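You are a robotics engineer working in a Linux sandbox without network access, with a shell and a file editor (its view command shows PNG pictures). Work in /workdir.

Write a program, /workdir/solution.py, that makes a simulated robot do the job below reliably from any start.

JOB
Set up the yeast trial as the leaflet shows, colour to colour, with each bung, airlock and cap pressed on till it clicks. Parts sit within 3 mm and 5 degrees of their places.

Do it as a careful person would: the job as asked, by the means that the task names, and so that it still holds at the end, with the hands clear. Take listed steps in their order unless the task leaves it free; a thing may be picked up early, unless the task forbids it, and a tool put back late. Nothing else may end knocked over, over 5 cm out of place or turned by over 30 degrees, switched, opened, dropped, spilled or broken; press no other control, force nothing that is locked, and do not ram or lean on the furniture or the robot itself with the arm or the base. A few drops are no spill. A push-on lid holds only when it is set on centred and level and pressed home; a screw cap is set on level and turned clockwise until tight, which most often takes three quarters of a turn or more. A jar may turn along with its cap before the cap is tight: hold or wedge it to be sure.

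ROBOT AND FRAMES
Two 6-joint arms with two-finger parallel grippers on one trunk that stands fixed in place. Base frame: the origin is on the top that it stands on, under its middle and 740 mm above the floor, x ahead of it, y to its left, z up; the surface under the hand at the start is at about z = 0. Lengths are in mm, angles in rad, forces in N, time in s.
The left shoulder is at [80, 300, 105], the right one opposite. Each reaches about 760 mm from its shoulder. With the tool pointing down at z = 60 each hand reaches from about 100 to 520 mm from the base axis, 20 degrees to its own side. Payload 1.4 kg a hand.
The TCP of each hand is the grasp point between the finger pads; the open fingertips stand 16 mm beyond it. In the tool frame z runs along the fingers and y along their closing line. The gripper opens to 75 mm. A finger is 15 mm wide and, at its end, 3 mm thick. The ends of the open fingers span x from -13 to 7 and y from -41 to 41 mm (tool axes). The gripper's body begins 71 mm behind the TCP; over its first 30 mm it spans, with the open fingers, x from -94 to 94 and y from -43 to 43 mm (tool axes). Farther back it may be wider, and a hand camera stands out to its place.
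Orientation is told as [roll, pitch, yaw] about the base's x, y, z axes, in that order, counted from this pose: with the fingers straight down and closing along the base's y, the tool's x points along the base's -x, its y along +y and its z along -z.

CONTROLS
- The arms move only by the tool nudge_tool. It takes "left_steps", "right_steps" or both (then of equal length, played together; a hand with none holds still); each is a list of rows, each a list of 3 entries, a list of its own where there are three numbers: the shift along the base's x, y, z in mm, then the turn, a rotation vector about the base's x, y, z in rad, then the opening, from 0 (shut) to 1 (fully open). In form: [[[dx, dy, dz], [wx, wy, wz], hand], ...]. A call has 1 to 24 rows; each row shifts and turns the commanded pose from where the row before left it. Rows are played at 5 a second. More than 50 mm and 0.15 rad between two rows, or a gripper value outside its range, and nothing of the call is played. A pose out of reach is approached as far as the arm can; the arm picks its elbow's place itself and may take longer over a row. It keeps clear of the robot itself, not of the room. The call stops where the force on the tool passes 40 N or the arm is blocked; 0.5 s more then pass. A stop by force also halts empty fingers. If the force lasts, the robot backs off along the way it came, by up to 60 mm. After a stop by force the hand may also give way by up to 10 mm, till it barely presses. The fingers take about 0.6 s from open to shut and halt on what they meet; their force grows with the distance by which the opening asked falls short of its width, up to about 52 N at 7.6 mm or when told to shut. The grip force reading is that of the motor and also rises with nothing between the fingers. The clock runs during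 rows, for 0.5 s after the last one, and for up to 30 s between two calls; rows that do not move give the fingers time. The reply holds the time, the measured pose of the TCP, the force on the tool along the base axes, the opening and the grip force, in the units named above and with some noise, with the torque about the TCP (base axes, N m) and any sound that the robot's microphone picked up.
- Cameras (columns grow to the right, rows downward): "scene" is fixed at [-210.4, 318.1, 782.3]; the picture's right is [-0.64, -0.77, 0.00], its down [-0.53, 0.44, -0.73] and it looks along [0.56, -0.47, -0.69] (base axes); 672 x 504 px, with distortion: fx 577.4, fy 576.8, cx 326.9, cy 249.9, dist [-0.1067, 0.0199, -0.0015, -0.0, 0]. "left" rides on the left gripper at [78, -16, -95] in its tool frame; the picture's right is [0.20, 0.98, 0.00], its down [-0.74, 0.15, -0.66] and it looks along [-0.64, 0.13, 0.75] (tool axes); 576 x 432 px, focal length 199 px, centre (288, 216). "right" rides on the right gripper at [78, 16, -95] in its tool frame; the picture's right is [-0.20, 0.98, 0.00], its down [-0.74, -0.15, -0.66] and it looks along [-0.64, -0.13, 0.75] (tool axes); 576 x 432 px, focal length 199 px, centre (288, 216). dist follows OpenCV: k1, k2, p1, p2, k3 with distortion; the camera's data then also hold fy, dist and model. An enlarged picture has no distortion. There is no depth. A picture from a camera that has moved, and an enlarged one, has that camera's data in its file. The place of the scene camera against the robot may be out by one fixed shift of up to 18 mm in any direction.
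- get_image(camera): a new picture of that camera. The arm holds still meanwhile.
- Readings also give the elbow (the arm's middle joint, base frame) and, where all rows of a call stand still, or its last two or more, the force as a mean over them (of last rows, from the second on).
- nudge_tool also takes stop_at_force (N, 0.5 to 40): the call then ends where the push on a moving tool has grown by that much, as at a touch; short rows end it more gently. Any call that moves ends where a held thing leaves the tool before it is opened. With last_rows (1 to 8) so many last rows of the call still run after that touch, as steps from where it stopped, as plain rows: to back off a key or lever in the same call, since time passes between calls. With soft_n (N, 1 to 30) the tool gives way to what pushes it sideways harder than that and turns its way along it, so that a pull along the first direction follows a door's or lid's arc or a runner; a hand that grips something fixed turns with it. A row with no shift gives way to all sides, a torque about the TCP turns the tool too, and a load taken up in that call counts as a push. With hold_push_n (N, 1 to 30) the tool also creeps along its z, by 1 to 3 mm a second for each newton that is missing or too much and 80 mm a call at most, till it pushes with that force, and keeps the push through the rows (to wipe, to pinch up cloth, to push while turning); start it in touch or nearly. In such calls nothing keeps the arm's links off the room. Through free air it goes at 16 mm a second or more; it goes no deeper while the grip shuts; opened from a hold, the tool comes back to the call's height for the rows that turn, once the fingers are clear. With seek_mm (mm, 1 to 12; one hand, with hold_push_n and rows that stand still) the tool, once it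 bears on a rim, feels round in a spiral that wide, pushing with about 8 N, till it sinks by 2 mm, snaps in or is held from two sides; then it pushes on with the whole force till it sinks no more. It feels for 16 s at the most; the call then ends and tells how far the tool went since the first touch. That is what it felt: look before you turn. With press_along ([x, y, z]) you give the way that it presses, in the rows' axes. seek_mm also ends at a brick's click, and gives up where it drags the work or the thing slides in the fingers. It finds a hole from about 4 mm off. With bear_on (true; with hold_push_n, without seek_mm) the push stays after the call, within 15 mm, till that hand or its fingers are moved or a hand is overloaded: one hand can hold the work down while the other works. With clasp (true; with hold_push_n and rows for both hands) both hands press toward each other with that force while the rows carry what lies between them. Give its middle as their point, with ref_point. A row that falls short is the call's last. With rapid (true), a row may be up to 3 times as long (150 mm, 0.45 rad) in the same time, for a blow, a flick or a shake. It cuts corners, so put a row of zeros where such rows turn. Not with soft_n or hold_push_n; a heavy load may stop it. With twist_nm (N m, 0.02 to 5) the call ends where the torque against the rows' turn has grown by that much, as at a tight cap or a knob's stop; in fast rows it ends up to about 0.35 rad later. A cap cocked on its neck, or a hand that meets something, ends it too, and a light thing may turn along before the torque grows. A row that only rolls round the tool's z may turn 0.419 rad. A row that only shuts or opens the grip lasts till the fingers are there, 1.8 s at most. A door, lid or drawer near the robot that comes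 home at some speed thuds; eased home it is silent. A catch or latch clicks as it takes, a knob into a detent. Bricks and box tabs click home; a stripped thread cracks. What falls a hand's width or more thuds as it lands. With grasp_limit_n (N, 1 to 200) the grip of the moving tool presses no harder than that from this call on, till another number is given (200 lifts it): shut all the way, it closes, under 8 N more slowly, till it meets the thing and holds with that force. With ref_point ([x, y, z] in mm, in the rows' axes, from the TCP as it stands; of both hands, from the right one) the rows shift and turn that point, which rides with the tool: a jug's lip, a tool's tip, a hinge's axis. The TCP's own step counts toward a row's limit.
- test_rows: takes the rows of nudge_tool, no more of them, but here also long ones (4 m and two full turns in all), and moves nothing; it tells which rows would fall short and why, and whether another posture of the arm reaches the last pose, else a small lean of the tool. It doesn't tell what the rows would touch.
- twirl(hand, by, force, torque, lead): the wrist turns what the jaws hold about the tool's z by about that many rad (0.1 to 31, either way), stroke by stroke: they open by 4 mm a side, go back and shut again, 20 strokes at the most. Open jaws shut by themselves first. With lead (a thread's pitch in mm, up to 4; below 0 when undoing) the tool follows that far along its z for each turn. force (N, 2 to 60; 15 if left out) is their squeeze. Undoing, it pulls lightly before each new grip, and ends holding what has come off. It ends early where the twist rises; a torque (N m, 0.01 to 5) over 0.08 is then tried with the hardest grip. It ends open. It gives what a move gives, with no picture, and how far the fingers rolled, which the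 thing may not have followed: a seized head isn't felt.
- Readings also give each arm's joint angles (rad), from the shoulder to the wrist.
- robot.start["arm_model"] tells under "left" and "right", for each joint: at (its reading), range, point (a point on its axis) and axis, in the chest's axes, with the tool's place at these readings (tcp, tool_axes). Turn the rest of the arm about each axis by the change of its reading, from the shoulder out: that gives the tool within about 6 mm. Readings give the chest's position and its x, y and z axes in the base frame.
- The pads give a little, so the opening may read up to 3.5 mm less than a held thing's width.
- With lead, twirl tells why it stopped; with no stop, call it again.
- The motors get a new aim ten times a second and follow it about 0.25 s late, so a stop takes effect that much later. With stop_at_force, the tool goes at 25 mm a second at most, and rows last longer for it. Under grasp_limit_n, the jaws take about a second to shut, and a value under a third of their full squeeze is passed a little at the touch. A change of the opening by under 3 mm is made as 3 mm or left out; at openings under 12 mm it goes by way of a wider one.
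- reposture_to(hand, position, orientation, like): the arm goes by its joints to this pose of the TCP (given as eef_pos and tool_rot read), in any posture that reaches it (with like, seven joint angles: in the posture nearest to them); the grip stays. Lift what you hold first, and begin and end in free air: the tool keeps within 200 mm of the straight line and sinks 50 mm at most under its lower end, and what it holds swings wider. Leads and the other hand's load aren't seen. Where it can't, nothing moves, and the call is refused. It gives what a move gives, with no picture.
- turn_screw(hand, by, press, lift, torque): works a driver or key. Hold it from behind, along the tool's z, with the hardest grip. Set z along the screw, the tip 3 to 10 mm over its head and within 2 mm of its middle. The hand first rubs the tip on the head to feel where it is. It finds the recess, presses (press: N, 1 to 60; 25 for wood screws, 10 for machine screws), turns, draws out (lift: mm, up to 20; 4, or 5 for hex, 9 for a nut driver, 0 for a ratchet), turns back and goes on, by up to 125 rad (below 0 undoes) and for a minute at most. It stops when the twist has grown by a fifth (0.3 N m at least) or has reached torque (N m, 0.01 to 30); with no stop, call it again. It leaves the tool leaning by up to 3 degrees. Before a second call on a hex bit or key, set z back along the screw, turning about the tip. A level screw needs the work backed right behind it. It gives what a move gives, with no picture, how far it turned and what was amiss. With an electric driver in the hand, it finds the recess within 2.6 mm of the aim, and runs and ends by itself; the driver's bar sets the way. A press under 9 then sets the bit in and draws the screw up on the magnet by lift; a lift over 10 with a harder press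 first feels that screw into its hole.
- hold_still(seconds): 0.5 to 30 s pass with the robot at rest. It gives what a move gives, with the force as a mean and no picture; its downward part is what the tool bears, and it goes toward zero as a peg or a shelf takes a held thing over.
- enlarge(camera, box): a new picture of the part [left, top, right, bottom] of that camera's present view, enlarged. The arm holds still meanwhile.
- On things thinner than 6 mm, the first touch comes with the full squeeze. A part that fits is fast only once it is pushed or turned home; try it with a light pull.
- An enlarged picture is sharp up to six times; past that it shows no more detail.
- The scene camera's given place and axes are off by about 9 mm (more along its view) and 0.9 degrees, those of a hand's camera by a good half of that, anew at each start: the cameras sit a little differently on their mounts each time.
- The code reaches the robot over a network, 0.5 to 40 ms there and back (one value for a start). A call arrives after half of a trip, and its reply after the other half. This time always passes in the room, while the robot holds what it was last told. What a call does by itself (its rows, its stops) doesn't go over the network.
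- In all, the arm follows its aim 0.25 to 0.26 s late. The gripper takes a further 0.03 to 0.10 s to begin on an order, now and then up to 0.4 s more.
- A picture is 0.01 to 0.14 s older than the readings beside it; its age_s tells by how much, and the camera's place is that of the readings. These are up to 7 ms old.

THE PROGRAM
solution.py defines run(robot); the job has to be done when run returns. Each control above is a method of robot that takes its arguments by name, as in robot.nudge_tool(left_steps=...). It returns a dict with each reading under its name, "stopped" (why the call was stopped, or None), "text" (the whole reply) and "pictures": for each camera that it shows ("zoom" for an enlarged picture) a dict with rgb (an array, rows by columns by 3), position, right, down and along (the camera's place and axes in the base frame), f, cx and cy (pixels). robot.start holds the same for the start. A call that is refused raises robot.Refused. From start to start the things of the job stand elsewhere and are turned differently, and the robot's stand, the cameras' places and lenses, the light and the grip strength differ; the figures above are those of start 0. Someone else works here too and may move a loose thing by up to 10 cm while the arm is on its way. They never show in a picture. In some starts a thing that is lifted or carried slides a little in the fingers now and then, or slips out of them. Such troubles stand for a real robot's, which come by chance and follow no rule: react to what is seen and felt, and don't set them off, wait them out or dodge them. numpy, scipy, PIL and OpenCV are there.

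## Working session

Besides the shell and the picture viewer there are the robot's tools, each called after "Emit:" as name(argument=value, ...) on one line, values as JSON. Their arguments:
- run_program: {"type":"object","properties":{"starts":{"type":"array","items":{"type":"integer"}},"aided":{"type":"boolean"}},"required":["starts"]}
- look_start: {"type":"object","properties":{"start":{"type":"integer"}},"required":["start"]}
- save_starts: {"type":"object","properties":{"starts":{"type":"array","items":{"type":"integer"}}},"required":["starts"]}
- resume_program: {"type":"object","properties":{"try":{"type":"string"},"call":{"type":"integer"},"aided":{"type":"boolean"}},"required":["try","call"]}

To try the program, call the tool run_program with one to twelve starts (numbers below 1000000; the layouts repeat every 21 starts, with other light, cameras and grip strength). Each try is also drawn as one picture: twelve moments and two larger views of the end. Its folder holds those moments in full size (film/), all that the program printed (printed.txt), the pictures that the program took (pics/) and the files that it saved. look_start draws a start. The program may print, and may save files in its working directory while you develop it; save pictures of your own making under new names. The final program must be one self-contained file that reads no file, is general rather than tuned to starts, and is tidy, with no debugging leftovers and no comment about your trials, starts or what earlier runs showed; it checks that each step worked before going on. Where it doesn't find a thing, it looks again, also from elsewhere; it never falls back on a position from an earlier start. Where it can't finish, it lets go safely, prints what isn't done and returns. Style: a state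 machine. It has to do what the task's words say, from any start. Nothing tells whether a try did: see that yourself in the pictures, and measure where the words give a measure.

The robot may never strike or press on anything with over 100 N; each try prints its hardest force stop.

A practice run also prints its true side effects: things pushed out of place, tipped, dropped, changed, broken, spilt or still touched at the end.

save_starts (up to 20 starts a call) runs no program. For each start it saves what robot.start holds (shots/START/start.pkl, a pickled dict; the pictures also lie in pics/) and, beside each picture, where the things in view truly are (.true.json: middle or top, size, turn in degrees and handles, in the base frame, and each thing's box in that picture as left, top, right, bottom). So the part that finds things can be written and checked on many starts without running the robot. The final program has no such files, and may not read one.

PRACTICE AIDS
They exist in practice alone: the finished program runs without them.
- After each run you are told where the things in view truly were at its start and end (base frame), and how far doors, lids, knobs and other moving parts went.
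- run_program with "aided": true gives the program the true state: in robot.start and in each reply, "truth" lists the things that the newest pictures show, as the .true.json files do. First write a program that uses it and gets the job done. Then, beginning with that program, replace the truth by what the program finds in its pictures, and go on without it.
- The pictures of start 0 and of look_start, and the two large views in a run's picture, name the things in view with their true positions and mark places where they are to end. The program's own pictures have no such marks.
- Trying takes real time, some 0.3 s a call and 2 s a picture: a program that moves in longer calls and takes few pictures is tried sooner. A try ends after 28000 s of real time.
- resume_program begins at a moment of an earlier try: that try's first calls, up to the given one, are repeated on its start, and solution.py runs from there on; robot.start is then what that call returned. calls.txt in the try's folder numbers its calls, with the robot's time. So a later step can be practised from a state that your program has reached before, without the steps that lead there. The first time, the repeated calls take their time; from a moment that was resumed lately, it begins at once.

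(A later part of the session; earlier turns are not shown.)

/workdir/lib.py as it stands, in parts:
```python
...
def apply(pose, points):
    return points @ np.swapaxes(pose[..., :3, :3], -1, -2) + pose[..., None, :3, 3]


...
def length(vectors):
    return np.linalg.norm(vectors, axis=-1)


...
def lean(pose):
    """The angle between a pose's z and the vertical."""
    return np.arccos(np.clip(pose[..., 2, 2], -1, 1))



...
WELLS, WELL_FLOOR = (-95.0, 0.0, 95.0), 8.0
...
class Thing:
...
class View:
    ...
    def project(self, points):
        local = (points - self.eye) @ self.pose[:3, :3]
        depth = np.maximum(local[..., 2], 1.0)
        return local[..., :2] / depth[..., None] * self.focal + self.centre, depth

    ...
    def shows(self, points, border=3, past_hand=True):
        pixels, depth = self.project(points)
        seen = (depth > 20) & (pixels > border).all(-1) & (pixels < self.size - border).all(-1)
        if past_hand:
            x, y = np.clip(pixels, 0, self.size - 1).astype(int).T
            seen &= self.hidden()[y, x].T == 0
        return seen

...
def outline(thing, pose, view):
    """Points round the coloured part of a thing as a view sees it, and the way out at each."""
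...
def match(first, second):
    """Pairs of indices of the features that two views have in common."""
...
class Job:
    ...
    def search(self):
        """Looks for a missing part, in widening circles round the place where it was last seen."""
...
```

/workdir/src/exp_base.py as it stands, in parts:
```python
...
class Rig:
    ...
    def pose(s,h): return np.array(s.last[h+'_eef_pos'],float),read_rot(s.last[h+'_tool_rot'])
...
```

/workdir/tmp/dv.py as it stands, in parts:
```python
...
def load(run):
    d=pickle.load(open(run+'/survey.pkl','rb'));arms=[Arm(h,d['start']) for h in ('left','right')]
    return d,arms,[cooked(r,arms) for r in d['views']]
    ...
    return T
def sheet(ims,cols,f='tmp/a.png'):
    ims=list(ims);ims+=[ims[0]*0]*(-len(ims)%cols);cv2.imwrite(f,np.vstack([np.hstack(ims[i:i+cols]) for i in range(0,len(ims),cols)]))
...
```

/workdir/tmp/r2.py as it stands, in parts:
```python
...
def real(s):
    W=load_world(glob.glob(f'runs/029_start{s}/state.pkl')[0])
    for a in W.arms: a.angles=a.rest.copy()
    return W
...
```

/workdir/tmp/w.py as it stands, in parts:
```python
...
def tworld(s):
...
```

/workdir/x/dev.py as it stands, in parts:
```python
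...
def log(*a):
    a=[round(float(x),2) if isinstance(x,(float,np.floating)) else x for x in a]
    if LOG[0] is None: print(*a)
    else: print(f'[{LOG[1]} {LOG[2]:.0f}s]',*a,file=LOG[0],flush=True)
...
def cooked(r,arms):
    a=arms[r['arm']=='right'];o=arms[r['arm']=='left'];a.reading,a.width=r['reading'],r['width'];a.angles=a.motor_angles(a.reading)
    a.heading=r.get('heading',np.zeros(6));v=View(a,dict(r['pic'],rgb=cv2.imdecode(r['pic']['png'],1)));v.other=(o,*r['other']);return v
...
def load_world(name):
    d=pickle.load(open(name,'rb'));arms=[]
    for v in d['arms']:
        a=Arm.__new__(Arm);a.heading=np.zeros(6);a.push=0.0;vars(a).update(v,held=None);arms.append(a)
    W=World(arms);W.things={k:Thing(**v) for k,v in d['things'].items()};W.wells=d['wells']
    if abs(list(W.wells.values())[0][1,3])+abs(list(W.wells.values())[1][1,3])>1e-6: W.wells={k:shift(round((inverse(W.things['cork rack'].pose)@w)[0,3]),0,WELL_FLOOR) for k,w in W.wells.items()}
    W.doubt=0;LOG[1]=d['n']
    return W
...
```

```bash
cd /workdir && grep -h "measure cork" runs/031*/log.txt | awk '$6>0.3' | cut -c1-120 | awk 'NR%3==0'; for r in 027_start3 027_start6; do grep "measure cork" runs/$r/log.txt | cut -c1-120; done; cat mont.py | head -20
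```

```text
[146 351s]    measure cork rack 0.63 False [ 364.7 -104.2   20.5] lean 0.0 d [-0.3 -0.1 -0.1] 
[209 438s]    measure cork rack 0.64 False [ 364.1 -103.    20.4] lean 0.0 d [0.6 1.  0. ] 
[220 451s]    measure cork rack 0.63 False [ 362.6 -103.7   19.3] lean 0.0 d [-1.2 -0.7 -1.1] 
[384 935s]    measure cork rack 0.49 False [411.8  71.9  19.2] lean 0.0 d [-0.2 -0.1  0.3] 
[396 949s]    measure cork rack 0.52 False [411.6  71.1  17.9] lean 0.0 d [-0.7 -0.9 -0.9] 
[781 1491s]    measure cork rack 0.43 False [411.6  69.7  17.9] lean 0.0 d [0.1 0.2 0. ] 
[245 543s]    measure cork rack 0.6 False [ 341.6 -169.5   19.6] lean 0.0 d [ 1.9 -2.1 -0. ] 
[251 550s]    measure cork rack 0.63 False [ 342.9 -169.4   18.8] lean 0.0 d [ 0.2  0.7 -0.1] 
[262 567s]    measure cork rack 0.56 False [ 341.7 -170.    18.8] lean 0.0 d [-0.4 -0.3 -0.3] 
[273 583s]    measure cork rack 0.33 False [ 342.4 -168.7   18.6] lean 0.0 d [ 0.   0.5 -0.1] 
[302 621s]    measure cork rack 0.6 False [ 342.2 -168.    20.6] lean 0.0 d [ 0.3 -0.6  1.1] 
[308 629s]    measure cork rack 0.61 False [ 340.6 -166.2   19.9] lean 0.0 d [-1.4  1.5 -0.7] 
[319 642s]    measure cork rack 0.7 False [ 339.3 -165.3   18.9] lean 0.0 d [-2.1  2.6 -1.3] 
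[300 581s]    measure cork rack 0.44 False [408.  -85.1  19.5] lean 0.0 d [-0.2  0.1  0. ] 
[163 384s]    measure cork rack 0.61 False [409.  -93.7  20.3] lean 0.0 d [ 0.8 -0.2  0.5] 
[193 434s]    measure cork rack 0.31 False [407.5 -94.3  20.2] lean 0.0 d [-0.  -0.   0.7] 
[118 291s]    measure cork rack 0.5 False [ 358.4 -204.7   21.7] lean 0.0 d [-0.6  0.2  0.6] 
[129 304s]    measure cork rack 0.56 False [ 358.2 -204.6   21.5] lean 0.0 d [-0.2  0.3 -0.2] 
[149 336s]    measure cork rack 0.46 False [ 357.8 -204.7   20.4] lean 0.0 d [-0.2 -0.2 -0.3] 
[236 596s]    measure cork rack 0.69 False [ 378.2 -197.8   20.4] lean 0.0 d [0.1 0.5 0.5] 
[242 604s]    measure cork rack 0.68 False [ 378.1 -197.4   20.9] lean 0.0 d [0.1 0.2 0.3] 
[665 1227s]    measure cork rack 0.46 False [ 378.  -198.    20.2] lean 0.0 d [ 2.2 -0.6 -0.1] 
[671 1235s]    measure cork rack 0.43 False [ 378.8 -197.9   20.4] lean 0.0 d [ 0.5 -0.7  0.2] 
[297 821s]    measure cork rack 0.54 False [416.6 -89.   19. ] lean 0.0 d [ 0.5  0.4 -1.4] 
[303 829s]    measure cork rack 0.59 False [417.6 -89.1  18.3] lean 0.0 d [ 0.2 -0.1 -0.4] 
[328 867s]    measure cork rack 0.34 False [416.5 -91.   20.7] lean 0.0 d [-0.2 -0.2  1. ] 
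[335 875s]    measure cork rack 0.35 False [416.8 -90.7  20.9] lean 0.0 d [0.2 0.2 0.2] 
[128 313s]    measure cork rack 0.14 False [ 380.9 -195.6   20.4] lean 0.0 d [1.3 0.1 0.1] 
[130 316s]    measure cork rack 0.1 False [ 381.3 -194.9   20.4] lean 0.0 d [1.7 0.8 0.2] 
[132 319s]    measure cork rack 0.15 False [ 381.3 -195.3   20.4] lean 0.0 d [1.7 0.3 0.2] 
[134 321s]    measure cork rack 0.14 False [ 381.4 -195.4   20.4] lean 0.0 d [1.8 0.3 0.2] 
[141 329s]    measure cork rack 0.0 False [ 379.6 -195.7   20.2] lean 0.0 d [0. 0. 0.] 
[156 353s]    measure cork rack 0.46 False [ 381.  -196.6   20.6] lean 0.0 d [ 1.4 -0.9  0.3] 
[158 355s]    measure cork rack 0.46 False [ 380.8 -196.5   20.6] lean 0.0 d [-0.2  0.1  0. ] 
[160 358s]    measure cork rack 0.49 False [ 380.6 -196.8   20.5] lean 0.0 d [-0.2 -0.3 -0. ] 
[162 360s]    measure cork rack 0.46 False [ 380.6 -196.3   20.1] lean 0.0 d [-0.   0.5 -0.5] 
[169 368s]    measure cork rack 0.45 False [ 379.  -195.8   19.2] lean 0.0 d [-1.6  0.6 -0.9] 
[189 407s]    measure cork rack 0.2 False [ 381.3 -192.9   20. ] lean 0.0 d [2.3 2.9 0.8] 
[191 410s]    measure cork rack 0.17 False [ 381.5 -193.    20.1] lean 0.0 d [2.5 2.8 0.9] 
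[193 412s]    measure cork rack 0.2 False [ 380.8 -194.4   20.5] lean 0.0 d [1.8 1.4 1.3] 
[195 415s]    measure cork rack 0.2 False [ 381.  -193.1   19.9] lean 0.0 d [2.  2.7 0.8] 
[202 424s]    measure cork rack 0.18 False [ 380.2 -193.9   19.6] lean 0.0 d [1.2 1.9 0.5] 
[121 291s]    measure cork rack 0.65 False [ 371.8 -197.8   20.7] lean 0.0 d [1.  0.7 0.5] 
[123 293s]    measure cork rack 0.65 False [ 371.3 -197.9   20.4] lean 0.0 d [-0.5 -0.1 -0.3] 
[125 296s]    measure cork rack 0.66 False [ 371.9 -198.    20.9] lean 0.0 d [ 0.6 -0.1  0.5] 
[127 299s]    measure cork rack 0.67 False [ 371.5 -197.8   20.5] lean 0.0 d [-0.4  0.2 -0.4] 
[134 306s]    measure cork rack 0.49 False [ 370.1 -199.3   20.5] lean 0.0 d [-1.4 -1.5  0. ] 
[148 323s]    measure cork rack 0.45 False [ 371.1 -197.4   20.9] lean 0.0 d [0.9 1.9 0.4] 
[150 325s]    measure cork rack 0.53 False [ 371.4 -198.    20.5] lean 0.0 d [ 0.3 -0.6 -0.4] 
[152 328s]    measure cork rack 0.46 False [ 371.5 -198.1   20.6] lean 0.0 d [ 0.1 -0.1  0.1] 
[155 331s]    measure cork rack 0.46 False [ 371.  -198.2   20.6] lean 0.0 d [-0.4 -0.1  0. ] 
[157 334s]    measure cork rack 0.5 False [ 371.  -198.    20.7] lean 0.0 d [-0.1  0.2  0.1] 
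[164 342s]    measure cork rack 0.41 False [ 370.4 -198.5   20.1] lean 0.0 d [-0.5 -0.5 -0.6] 
[180 368s]    measure cork rack 0.33 False [ 373.3 -199.    20.8] lean 0.0 d [ 2.8 -0.5  0.7] 
[182 371s]    measure cork rack 0.33 False [ 372.7 -199.    20.8] lean 0.0 d [-0.6  0.  -0. ] 
[184 374s]    measure cork rack 0.34 False [ 372.8 -198.9   21.1] lean 0.0 d [0.1 0.1 0.4] 
[191 381s]    measure cork rack 0.31 False [ 371.8 -198.5   20.6] lean 0.0 d [-1.   0.4 -0.5] 
import sys
from PIL import Image
def mont(files,out,cols,w=None):
    ims=[Image.open(f).convert('RGB') for f in files]
    if w: ims=[i.resize((w,int(i.height*w/i.width)),Image.LANCZOS) for i in ims]
    W=max(i.width for i in ims);H=max(i.height for i in ims)
    rows=(len(ims)+cols-1)//cols
    M=Image.new('RGB',(W*cols,H*rows))
    for k,i in enumerate(ims): M.paste(i,((k%cols)*W,(k//cols)*H))
    M.save(out)
if __name__=='__main__':
    mont(sys.argv[4:],sys.argv[1],int(sys.argv[2]),int(sys.argv[3]))
```

```bash
cd /workdir && cat > tmp/k1.py <<'EOF'
from dv import *
import re
ims=[]
for run in sorted(glob.glob('runs/031_start*')):
    W=load_world(run+'/state.pkl');seen=set()
    fs=sorted(glob.glob(run+'/fits/*rack.pkl'))
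    for f in fs:
        d=pickle.load(open(f,'rb'));k=d['load'][1]
        if k in seen: continue
        seen.add(k)
        v=cooked(d['views'][0],W.arms);im=v.rgb[...,::-1].copy();t=Thing('rack','cork',d['prior'])
        P,N=outline(t,t.pose,v)
        for p,s in zip(v.project(P)[0],v.shows(P)): cv2.circle(im,p.astype(int).tolist(),1,(0,255,0) if s else (0,0,255),-1)
        cv2.putText(im,f"{run[-3:]} {f[-15:-11]} {d['score']:.2f}",(5,25),0,.9,(255,255,255),2);ims.append(cv2.resize(im,(384,288),interpolation=cv2.INTER_AREA))
ims=ims[:20]
cv2.imwrite('tmp/a.png',np.vstack([np.hstack(ims[i:i+4]) for i in range(0,20,4)]))
EOF
./py tmp/k1.py
```

```text
Traceback (most recent call last):
  File "/workdir/tmp/k1.py", line 8, in <module>
    d=pickle.load(open(f,'rb'));k=d['load'][1]
                                  ~~~~~~~~~^^^
TypeError: 'NoneType' object is not subscriptable
```

View /workdir/tmp/a.png

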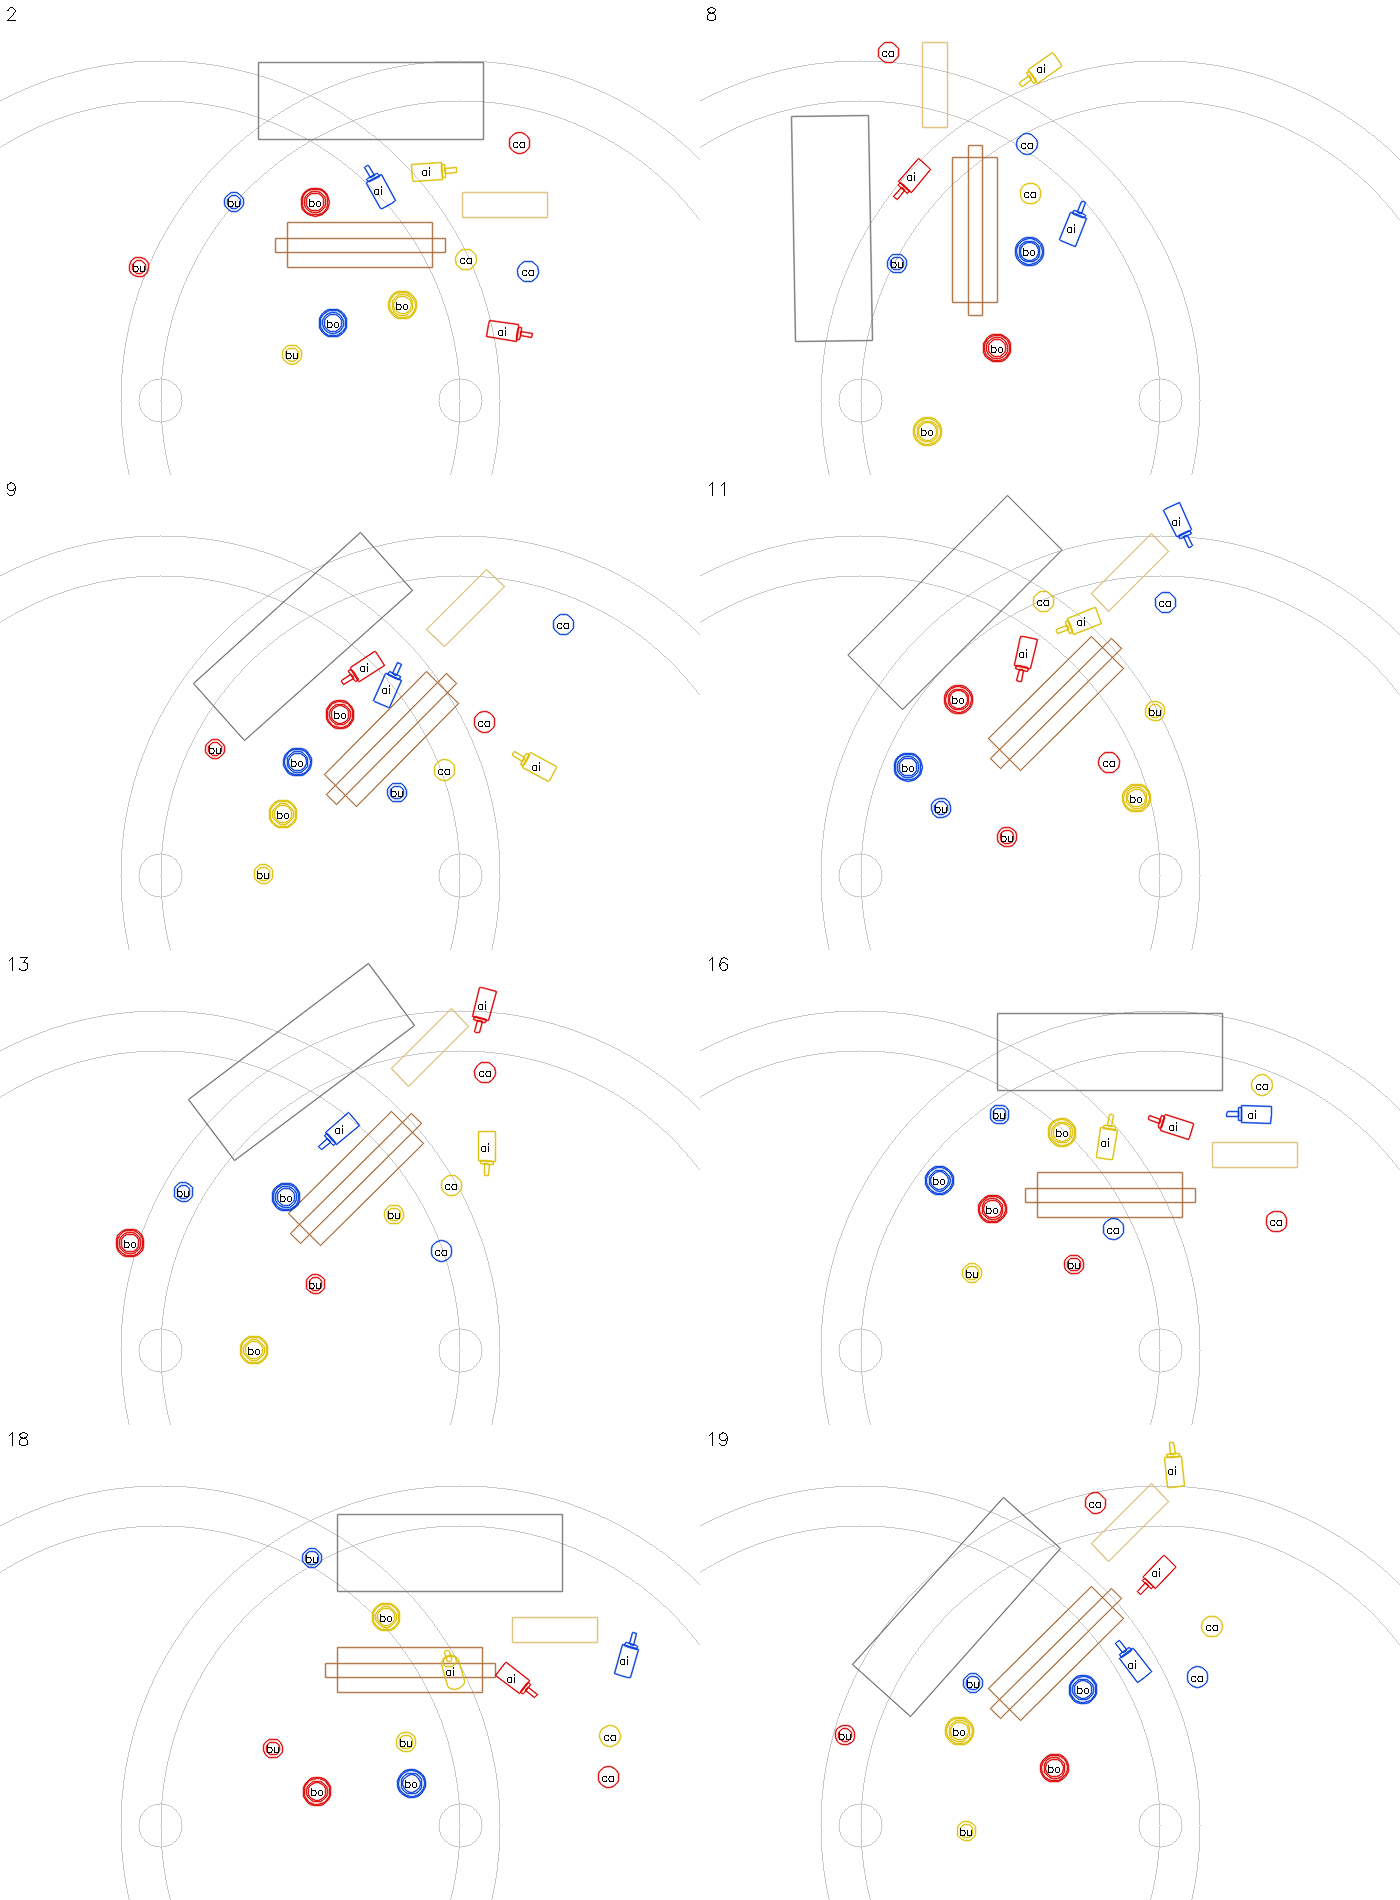

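```bash
cd /workdir && sed -i "s/k=d\['load'\]\[1\]/k=(d['load'] or 'xx')[1]/; s/if k in seen: continue/if k in seen or k=='x': continue/" tmp/k1.py && ./py tmp/k1.py && echo ok
```

```text
ok
```

View /workdir/tmp/a.png

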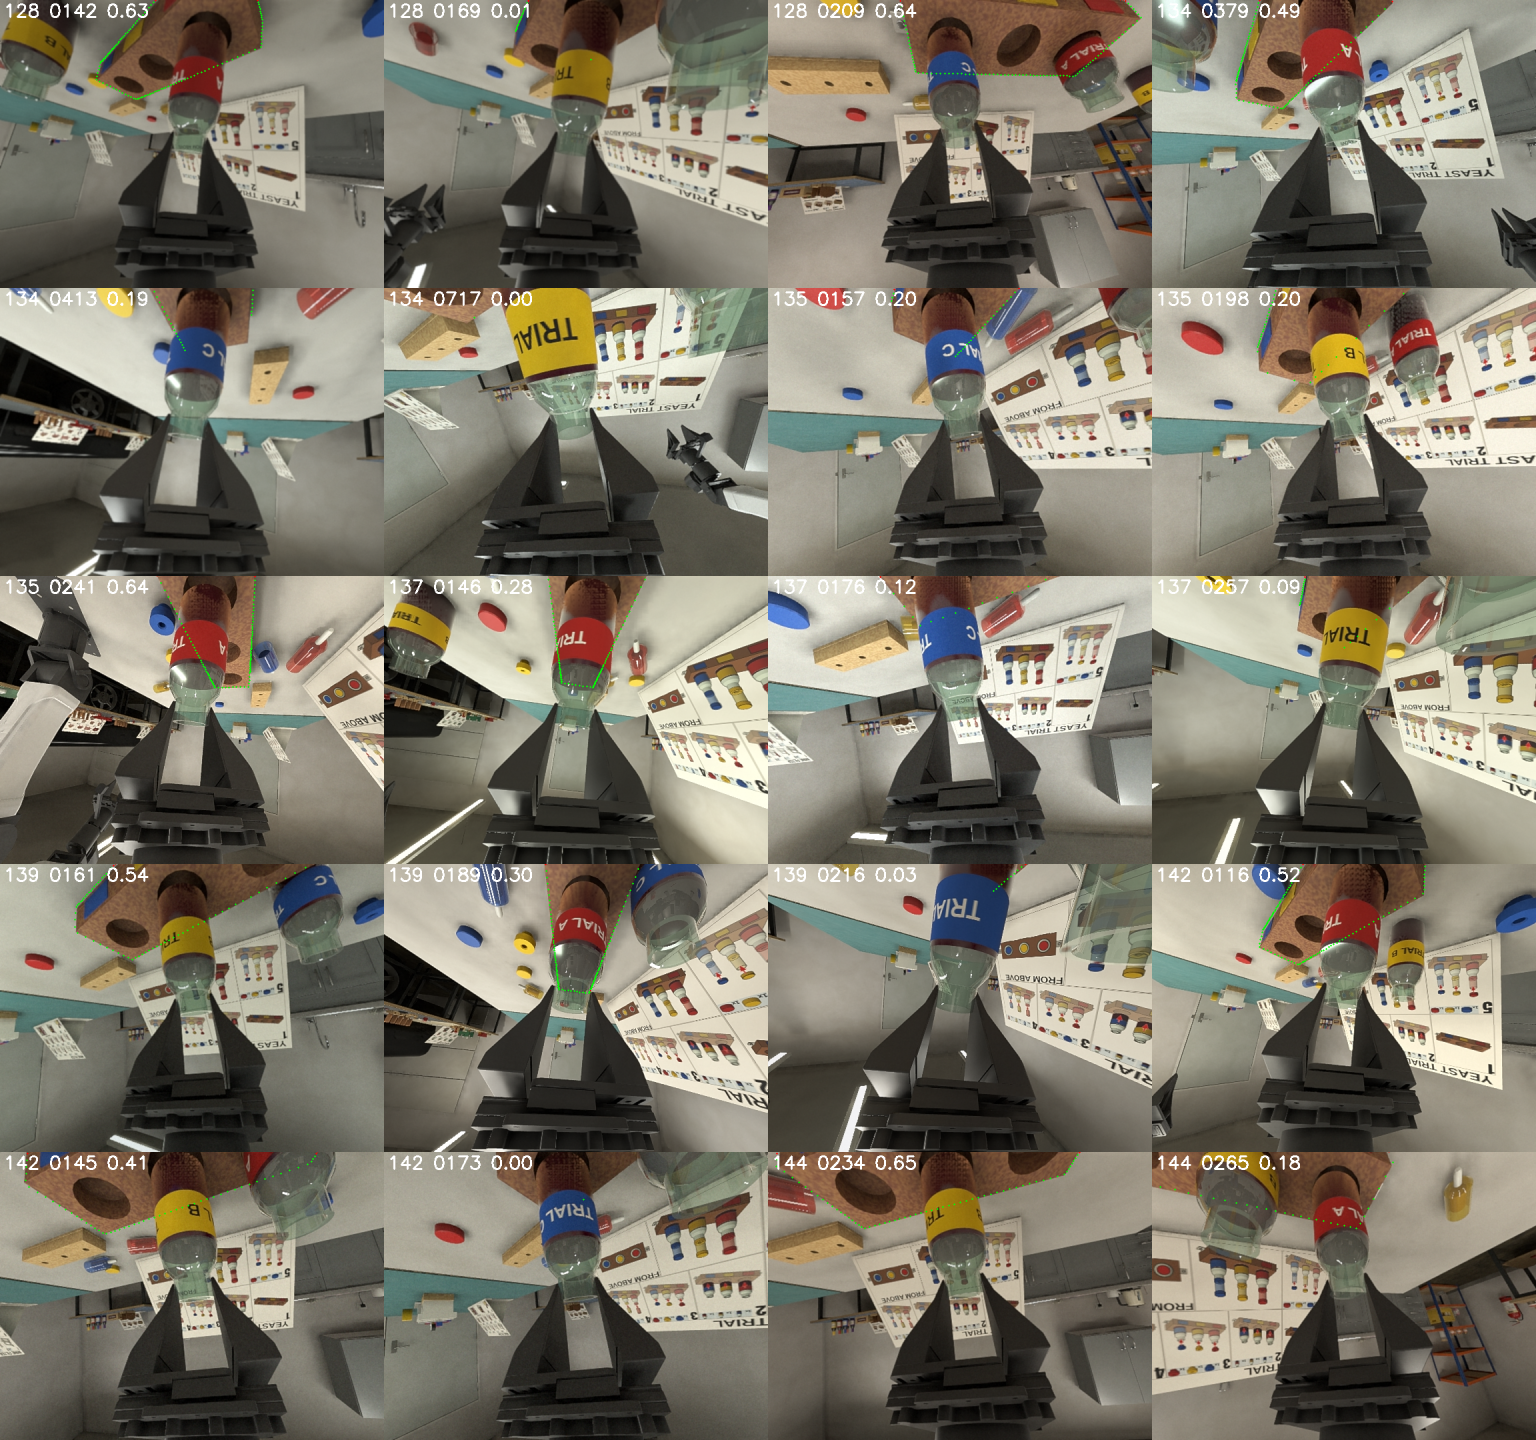

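```bash
cd /workdir && ./lg 031_start135 228 345 "settle|CHOOSE|APPROACH|GRIP|measure red" 170 | grep -E "in |move|line|TROUBLE|check|stance" | sed 's/T0://g; s/\.0,/,/g; s/\.0\]/]/g; s/\[ */[/g; s/  */ /g' | head -60; grep "rack \[" runs/031_start135/log.txt | head -1; grep -h "bottle \[.*T0" runs/031_start135/log.txt | head -3
```

```text
[236 531s] stance 0.85 [-60.8 11.4 6.7 31. -7.8 13.1]
[241 538s] line [-3.4 -2. 45.2] 0.07 [264, -100, 116] tilt 0 yaw 110.0 
[243 540s] line [1.4 0. 34.6] 0.14 [268, -98, 106] tilt 0 yaw 110.0 
[245 543s] line [-2. 3.1 34.9] 0.26 [266, -98, 106] tilt 1 yaw 109.0 
[247 545s] line [-0.2 1.4 37. ] 0.14 [268, -99, 108] tilt 1 yaw 109.0 
[249 548s] line [-0.7 1.4 35.7] 0.21 [268, -100, 106] tilt 1 yaw 109.0 
[251 550s] line [-1.6 -1.5 36.2] 0.06 [268, -103, 106] tilt 1 yaw 109.0 
[253 553s] line [-0.6 1.4 34. ] 0.15 [269, -101, 104] tilt 1 yaw 109.0 
[255 557s] in 3.0 [10.5 -32.4 28.5] [-6.5 -2.5 -0.9] F [-3.5 6.1 17.4] w 33.1 [276, -116, 106] tilt 5 yaw 104.0 
[260 564s] line [-1.3 -4. 41.8] 0.72 [268, -104, 113] tilt 0 yaw 104.0 
[262 567s] line [-0.3 -0.3 37.2] 0.62 [268, -102, 108] tilt 0 yaw 104.0 
[264 571s] in 3.0 [9.2 -27.5 27.8] [-6.8 -1.8 -0.6] F [-1.8 6.2 12.4] w 33.1 [275, -115, 104] tilt 0 yaw 104.0 
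[269 578s] line [-3.3 0.2 42. ] 0.5 [266, -101, 113] tilt 0 yaw 104.0 
[271 580s] line [0.3 -2.8 37. ] 0.75 [270, -103, 108] tilt 1 yaw 104.0 
[273 583s] line [-0.9 -1.1 36.9] 0.71 [269, -101, 108] tilt 1 yaw 104.0 
[275 586s] line [-0.4 -0.1 35.7] 0.8 [270, -100, 106] tilt 1 yaw 104.0 
[277 590s] in 3.0 [8.5 -24.2 27.7] [-6.1 -2.2 -0.9] F [-1.3 5.6 9.6] w 33.1 [277, -113, 104] tilt 2 yaw 103.0 
[277 590s] TROUBLE the red bottle does not go in
[279 591s] stance 0.98 [-33. -1.8 39.2 -4.1 -44.3 27.9]
[286 600s] move red bottle left seat 1.55 w 35 h 123.72 tilt 40.0 [-50.9 2.8 17.8 29.5 10.9 -10.1] [276.4 -100.8]
[295 612s] stance 0.77 [-61.6 12.1 6.3 30.3 -3.8 7.6]
[300 618s] line [-1.2 -6. 41.5] 0.23 [267, -105, 112] tilt 0 yaw 62.0 
[302 621s] line [0.4 1.2 33. ] 0.49 [270, -99, 104] tilt 1 yaw 62.0 
[304 624s] line [0.5 -3.6 39.8] 0.2 [268, -102, 112] tilt 0 yaw 61.0 
[306 626s] line [0.2 2.1 33.5] 0.69 [269, -98, 105] tilt 1 yaw 62.0 
[308 629s] line [2.2 -1.9 38.9] 0.3 [269, -100, 110] tilt 0 yaw 62.0 
[310 631s] line [-2.2 0. 32.8] 0.47 [266, -100, 104] tilt 1 yaw 61.0 
[312 634s] line [0.9 -0. 37.2] 0.47 [270, -100, 109] tilt 1 yaw 62.0 
[314 638s] in 3.0 [-0. 3.6 -1.3] [0.7 0.5 0.1] F [1.1 -0.9 -1.7] w 34.6 [268, -97, 73] tilt 1 yaw 62.0 
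[315 639s] in 0.0 [-0.5 3.5 1.5] [0.7 0.5 0. ] F [0.7 -0.6 1.2] w 34.6 [268, -97, 73] tilt 1 yaw 62.0 
[319 642s] check [2.4 -2.4 1.1] 1.08 False True
[319 642s] move yellow bottle right seat 1.56 w 35 h 123.72 tilt 40.0 [68.4 -9.7 29. 33.1 15.3 -17.5] [339.3 -165.3]
[332 667s] stance 0.85 [31.9 -17.9 34.6 35.9 -14.2 17.2]
[338 679s] line [0. 0.7 39.8] 0.08 [333, -163, 110] tilt 0 yaw -14.0 
[340 682s] line [-0.4 -1.1 37.4] 0.08 [332, -165, 108] tilt 0 yaw -15.0 
[342 684s] line [-1. 0.8 36.3] 0.1 [332, -163, 107] tilt 0 yaw -15.0 
[344 687s] line [0.5 -0.7 35.3] 0.16 [334, -165, 106] tilt 0 yaw -15.0 
[142 362s] cork rack [ 339.  -164.4   19.7] lean 0.0 
[142 362s] red bottle [387.2 -61.2  64.6] lean 0.0 T0:[381.0, -60.0, 64.0] tilt 0 yaw 131.0
[142 362s] yellow bottle [188.8  53.1  64.2] lean 0.0 T0:[182.0, 54.0, 64.0] tilt 0 yaw 79.0
[142 362s] blue bottle [293.6  23.6  64. ] lean 0.0 T0:[286.0, 25.0, 64.0] tilt 0 yaw -83.0
```

```bash
cd /workdir && grep -n "TROUBLE\|STOP\|move\|SOUND" runs/031_start134/log.txt | cut -c1-170 | sed 's/\[ */[/g; s/  */ /g' | head -60
```

```text
73:[341 839s] move yellow airlock left leave 17.53 w 9 h -3.05 tilt 136.0 [-30.8 72.3 -59.1 19.7 3.5 46.4] [318. -201.9]
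90:[363 896s] move red bottle right seat 1.53 w 35 h 123.72 tilt 40.0 [72.6 -11.4 30.6 33.6 -7.4 12.5] [315.7 69.7]
125:[396 949s] move blue bottle left seat 1.54 w 35 h 123.72 tilt 40.0 [-50.6 12.1 7.2 29.7 5.6 -3.4] [506.6 71.5]
156:[429 998s] TROUBLE the blue bottle cannot be lined up
167:[438 1009s] move blue bottle left seat 1.54 w 35 h 123.72 tilt 40.0 [-56.2 7.9 12. 28.8 -2.4 6. ] [506.6 71.5]
198:[468 1046s] TROUBLE the blue bottle cannot be lined up
209:[477 1057s] move blue bottle left seat 1.55 w 35 h 123.72 tilt 40.0 [-54.8 8. 11.9 29.2 -7.2 11.7] [506.6 71.5]
240:[507 1095s] TROUBLE the blue bottle cannot be lined up
251:[516 1106s] move blue bottle left seat 1.54 w 35 h 123.72 tilt 40.0 [-56. 8. 11.9 28.8 -2.6 6.2] [506.6 71.5]
282:[546 1146s] TROUBLE the blue bottle cannot be lined up
293:[555 1157s] move blue bottle left seat 1.55 w 35 h 123.72 tilt 40.0 [-55.6 7.9 12. 28.8 -2.9 6.5] [506.6 71.5]
324:[585 1196s] TROUBLE the blue bottle cannot be lined up
335:[594 1207s] move blue bottle left seat 1.56 w 35 h 123.72 tilt 40.0 [-58.3 8. 11.9 29.4 6.6 -4.9] [506.6 71.5]
366:[625 1249s] TROUBLE the blue bottle cannot be lined up
377:[634 1260s] move blue bottle left seat 1.55 w 35 h 123.72 tilt 40.0 [-57.1 7.8 12.1 28.8 2. 0.7] [506.6 71.5]
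408:[666 1304s] TROUBLE the blue bottle cannot be lined up
419:[675 1316s] move blue bottle left seat 1.54 w 35 h 123.72 tilt 40.0 [-57.6 7.6 12.4 28.8 2.3 0.4] [506.6 71.5]
430:[688 1337s] STOP stopped in row 8 (left hand): the held thing left the tool; the commanded pose is now the measured one ['stopped in row 8 (left hand)']
431:[688 1337s] TROUBLE the left arm was stopped on its way
440:[703 1368s] move yellow bottle right seat 1.85 w 35 h 120.45 tilt 70.0 [80.2 11.1 25.2 -1.7 53.3 -24.9] [411.6 71.1]
471:[733 1411s] TROUBLE the yellow bottle cannot be lined up
482:[742 1424s] move yellow bottle right seat 1.56 w 35 h 123.72 tilt 40.0 [38.1 -9.1 28.9 35.1 14.3 -14.7] [411.6 71.1]
490:[751 1439s] STOP stopped in row 5 (right hand): the held thing left the tool; the commanded pose is now the measured one ['stopped in row 5 (right hand)']
491:[751 1439s] TROUBLE the yellow bottle did not come away
500:[759 1455s] move yellow bottle left seat 1.53 w 35 h 123.72 tilt 40.0 [-57.8 9.4 10.7 28.5 -1.4 4.8] [411.6 71.1]
529:[788 1499s] move blue bottle left seat 6.23 w 35 h 123.37 tilt -60.0 [-53.4 51.7 -36.8 58.7 33.1 -81.2] [506.6 70.1]
532:[791 1504s] TROUBLE the blue bottle is not where it was
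536:[792 1506s] move yellow bung left seat 3.17 w 38 h 31.4 tilt 20.0 [-67.1 38.8 -17.3 47. 0.3 2.5] [410.7 70.1]
571:[823 1546s] move yellow bung left refit 0.0 w 38 h 31.4 tilt 20.0 [-37.1 20.5 -17.8 66.7 14.6 -31. ] [411.2 69.3]
595:[844 1570s] move yellow bung left refit 0.0 w 38 h 31.4 tilt 20.0 [-33.6 19. -15.1 63.2 -5.5 16.8] [409.4 69.6]
612:[860 1588s] SOUND heard: snap
619:[864 1594s] move yellow airlock right seat 3.7 w 34 h 57.0 tilt 90.0 [1.6 13.1 24.1 56.5 0.4 63.5] [409. 70.2]
644:[891 1645s] SOUND heard: snap
651:[895 1649s] move yellow cap left seat 3.61 w 41 h 20.89 tilt 30.0 [-41.1 43.2 -19.6 35.7 5.7 -6.2] [407.7 70.8]
654:[901 1673s] TROUBLE the yellow cap is not where it was
663:[912 1698s] move yellow cap right leave 13.67 w 41 h 26.91 tilt 26.0 [18.3 62.7 -55.8 59.6 0.2 2.5] [220. -120.]
680:[928 1724s] move yellow cap left seat 3.53 w 41 h 20.89 tilt 30.0 [-73.1 23.9 10.5 25.2 9.4 -13.4] [407.7 70.8]
704:[954 1776s] SOUND heard: snap
```

```bash
cd /workdir && cat > lz <<'EOF'
#!/bin/bash
# lz RUN from to [exclude] : compact log
./lg $1 $2 $3 "settle|CHOOSE|APPROACH| GRIP|stance${4:+|$4}" ${5:-210} | sed 's/T0://g; s/\.0,/,/g; s/\.0\]/]/g; s/\[ */[/g; s/  */ /g; s/measure/m/; s/\.0 \[/ [/g; s/^\[\([0-9]*\) [0-9]*s\]/\1/'
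EOF
chmod +x lz; grep -H "STOP\|thud" runs/031*/log.txt | cut -c1-130; ./lz 031_start134 675 705; ./lz 031_start134 742 760;  ./lz 031_start134 788 792
```

```text
runs/031_start128/log.txt:[229 467s] STOP stopped in row 5 (left hand): the held thing left the tool; the commanded pose is now th
runs/031_start134/log.txt:[688 1337s] STOP stopped in row 8 (left hand): the held thing left the tool; the commanded pose is now t
runs/031_start134/log.txt:[751 1439s] STOP stopped in row 5 (right hand): the held thing left the tool; the commanded pose is now 
runs/031_start137/log.txt:[691 1162s] STOP stopped in row 4 (right hand): the force on the tool passed its limit at 44 N (the read
runs/031_start137/log.txt:[765 1282s] SOUND heard: thud
runs/031_start142/log.txt:[251 480s] STOP stopped in row 5 (right hand): the held thing left the tool; the commanded pose is now t
runs/031_start144/log.txt:[419 839s] STOP stopped in row 5 (right hand): the held thing left the tool; the commanded pose is now t
675 m blue bottle 0.59 0.63 [308.2 -60.2 64.5] lean 0.0 d [-1.8 -0.2 0.5] [299, -60, 64] tilt 0 yaw 152.0
675 move blue bottle left seat 1.54 w 35 h 123.72 tilt 40 [-57.6 7.6 12.4 28.8 2.3 0.4] [506.6 71.5]
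678 m blue bottle 0.56 0.73 [310.4 -60.3 64.8] lean 0.3 d [2.5 -0.3 0.3] [299, -60, 64] tilt 0 yaw 152.0
680 m blue bottle 0.57 0.77 [310.7 -60.4 64. ] lean 0.3 d [0.3 -0.2 -0.8] [299, -60, 64] tilt 0 yaw 152.0
685 grip 34.2 50.9 [-0.3 0.6 1.4]
685 LIFT blue bottle
687 m blue bottle 0.6 0.85 [298.7 -41.7 105.6] lean 2.1 d [1.1 1.3 -0. ] [288, -41, 104] tilt 2 yaw 151.0
687 CARRY blue bottle
688 STOP stopped in row 8 (left hand): the held thing left the tool; the commanded pose is now the md one ['stopped in row 8 (left hand)']
688 TROUBLE the left arm was stopped on its way
688 RECOVER blue bottle
688 LET_GO blue bottle
689 SEARCH blue bottle
703 blue True []
703 blue False [('bottle', 492, -62, 27, 0.65)]
703 found blue bottle [488.6 -64.4 26.9] lean 93.7 [482, -63, 27] tilt 90 yaw -55.0
703 move yellow bottle right seat 1.85 w 35 h 120.45 tilt 70 [80.2 11.1 25.2 -1.7 53.3 -24.9] [411.6 71.1]
742 m yellow bottle 0.81 1 [311.9 -61.5 64.1] lean 0.4 d [1.7 -1.9 0.1] [301, -60, 64] tilt 0 yaw 114.0
742 move yellow bottle right seat 1.56 w 35 h 123.72 tilt 40 [38.1 -9.1 28.9 35.1 14.3 -14.7] [411.6 71.1]
745 m yellow bottle 0.57 0.79 [311.8 -59.9 63.6] lean 0.2 d [0.2 2.3 -0.5] [301, -60, 64] tilt 0 yaw 114.0
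747 m yellow bottle 0.64 0.83 [312.1 -59.1 64. ] lean 0.4 d [0.3 0.9 0.4] [301, -60, 64] tilt 0 yaw 114.0
750 grip 34.8 49.7 [-0.4 -0.4 0.4]
750 LIFT yellow bottle
751 STOP stopped in row 5 (right hand): the held thing left the tool; the commanded pose is now the md one ['stopped in row 5 (right hand)']
751 TROUBLE the yellow bottle did not come away
751 RECOVER yellow bottle
751 LET_GO yellow bottle
752 SEARCH yellow bottle
759 yellow True [('bottle', 305, -72, 58, 0.9)]
759 yellow False []
759 found yellow bottle [304.7 -72.4 62.3] lean 0 [293, -73, 64] tilt 0 yaw 115.0
759 move yellow bottle left seat 1.53 w 35 h 123.72 tilt 40 [-57.8 9.4 10.7 28.5 -1.4 4.8] [411.6 71.1]
788 m cork rack 0.14 False [411.7 69.3 18. ] lean 0.0 d [0. -0.5 0. ] 
788 check [-1.1 0.6 2.5] 2.51 False True
788 move blue bottle left seat 6.23 w 35 h 123.37 tilt -60 [-53.4 51.7 -36.8 58.7 33.1 -81.2] [506.6 70.1]
791 m blue bottle 0.28 0.13 [487.5 -66.8 27.1] lean 90.8 d [-2.1 -0.8 -3.1] [482, -63, 27] tilt 90 yaw -55.0
791 TROUBLE the blue bottle is not where it was
791 RECOVER blue bottle
791 LET_GO blue bottle
792 move yellow bung left seat 3.17 w 38 h 31.4 tilt 20 [-67.1 38.8 -17.3 47. 0.3 2.5] [410.7 70.1]
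```

```bash
cd /workdir && cat > tmp/k2.py <<'EOF'
from w import *
import re
for run in sorted(glob.glob('runs/031_start*')+glob.glob('runs/027_start*')):
    s=int(run.split('start')[1]);W=load_world(run+'/state.pkl');rack=W.things['cork rack'];T=tworld(s%21).things['cork rack']
    st=None;out={};arm=None
    for l in open(run+'/log.txt'):
        m=re.match(r'\[\d+ \d+s\] ([A-Z_]+) ',l)
        if m and m[1] not in('STOP','SOUND','TROUBLE'): st=m[1]
        m=re.search(r'move (\w+) bottle (\w+) .*tilt (\S+)',l)
        if m: arm=m[2][0]+m[3][:-2]
        m=re.search(r'measure (\w+) bottle .*?\[(.*?)\] lean.*T0:\[(.*?)\]',l)
        if m and st=='LINE_UP':
            e=np.array(m[2].split(),float);t=np.array(m[3].split(','),float)
            if t[2]<95: continue
            w=(rack.pose@W.wells[m[1]])[:3,3];tw=min((apply(T.pose,np.array([[x,0,8.]]))[0] for x in WELLS),key=lambda p:length(p-w))
            out.setdefault((m[1][0],arm),[]).append((e-w)-(t-tw))
    print(s,' '.join(f'{k[0]}/{k[1]}{np.mean(v,0)}' for k,v in out.items()))
EOF
./py tmp/k2.py
```

```text
3 b/r40[0.3 0.2 0.8] r/l40[ 0.4  0.6 -0.1] y/r40[-0.1  0.8  1.4]
6 y/r40[-0.1  0.5  1.1] b/r30[-0.6  0.7  1.6] r/l40[1.4 1.1 1.1]
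128 r/l40[ 0.6 -0.7  1.7] y/l50[-0.9 -1.4  2.5] b/r30[-0.3  0.4  1.4] y/l40[-0.  -0.2  0.8]
134 r/r40[-0.2  1.2  0. ] b/l40[-0.1 -1.   0.5] y/r70[-1.1  1.2 -0.1] y/l40[0.  0.5 1.4]
135 b/r40[-0.7  0.4  0.9] y/r40[-0.3 -0.1  0.1] r/l40[-0.4  0.4  1. ]
137 r/l40[-0.4  0.7  0.9] b/r50[-0.3  0.   1.3] y/l50[-1.5 -0.2  1.4] y/r40[-0.7  0.7  1.1]
139 y/r40[ 0.3 -0.1  0.6] r/l30[0.9 0.  1. ] b/l60[2.8 2.6 0.2] b/r40[-0.   0.2  1.1]
142 r/l40[1.3 0.1 1.5] y/r40[-0.4  0.3  0.8] b/r40[-0.2 -0.2  0.6]
144 y/r40[0.4 0.1 0.7] r/r30[0.4 0.5 0.5] r/r40[0.6 1.  0.5] b/l80[-0.3  1.1  0. ] b/r30[0.3 0.2 0.7]
145 y/r40[ 0.1  0.9 -0.4] r/l40[ 0.1 -0.8  0.7] b/r40[ 0.1 -0.6 -0.5]
```

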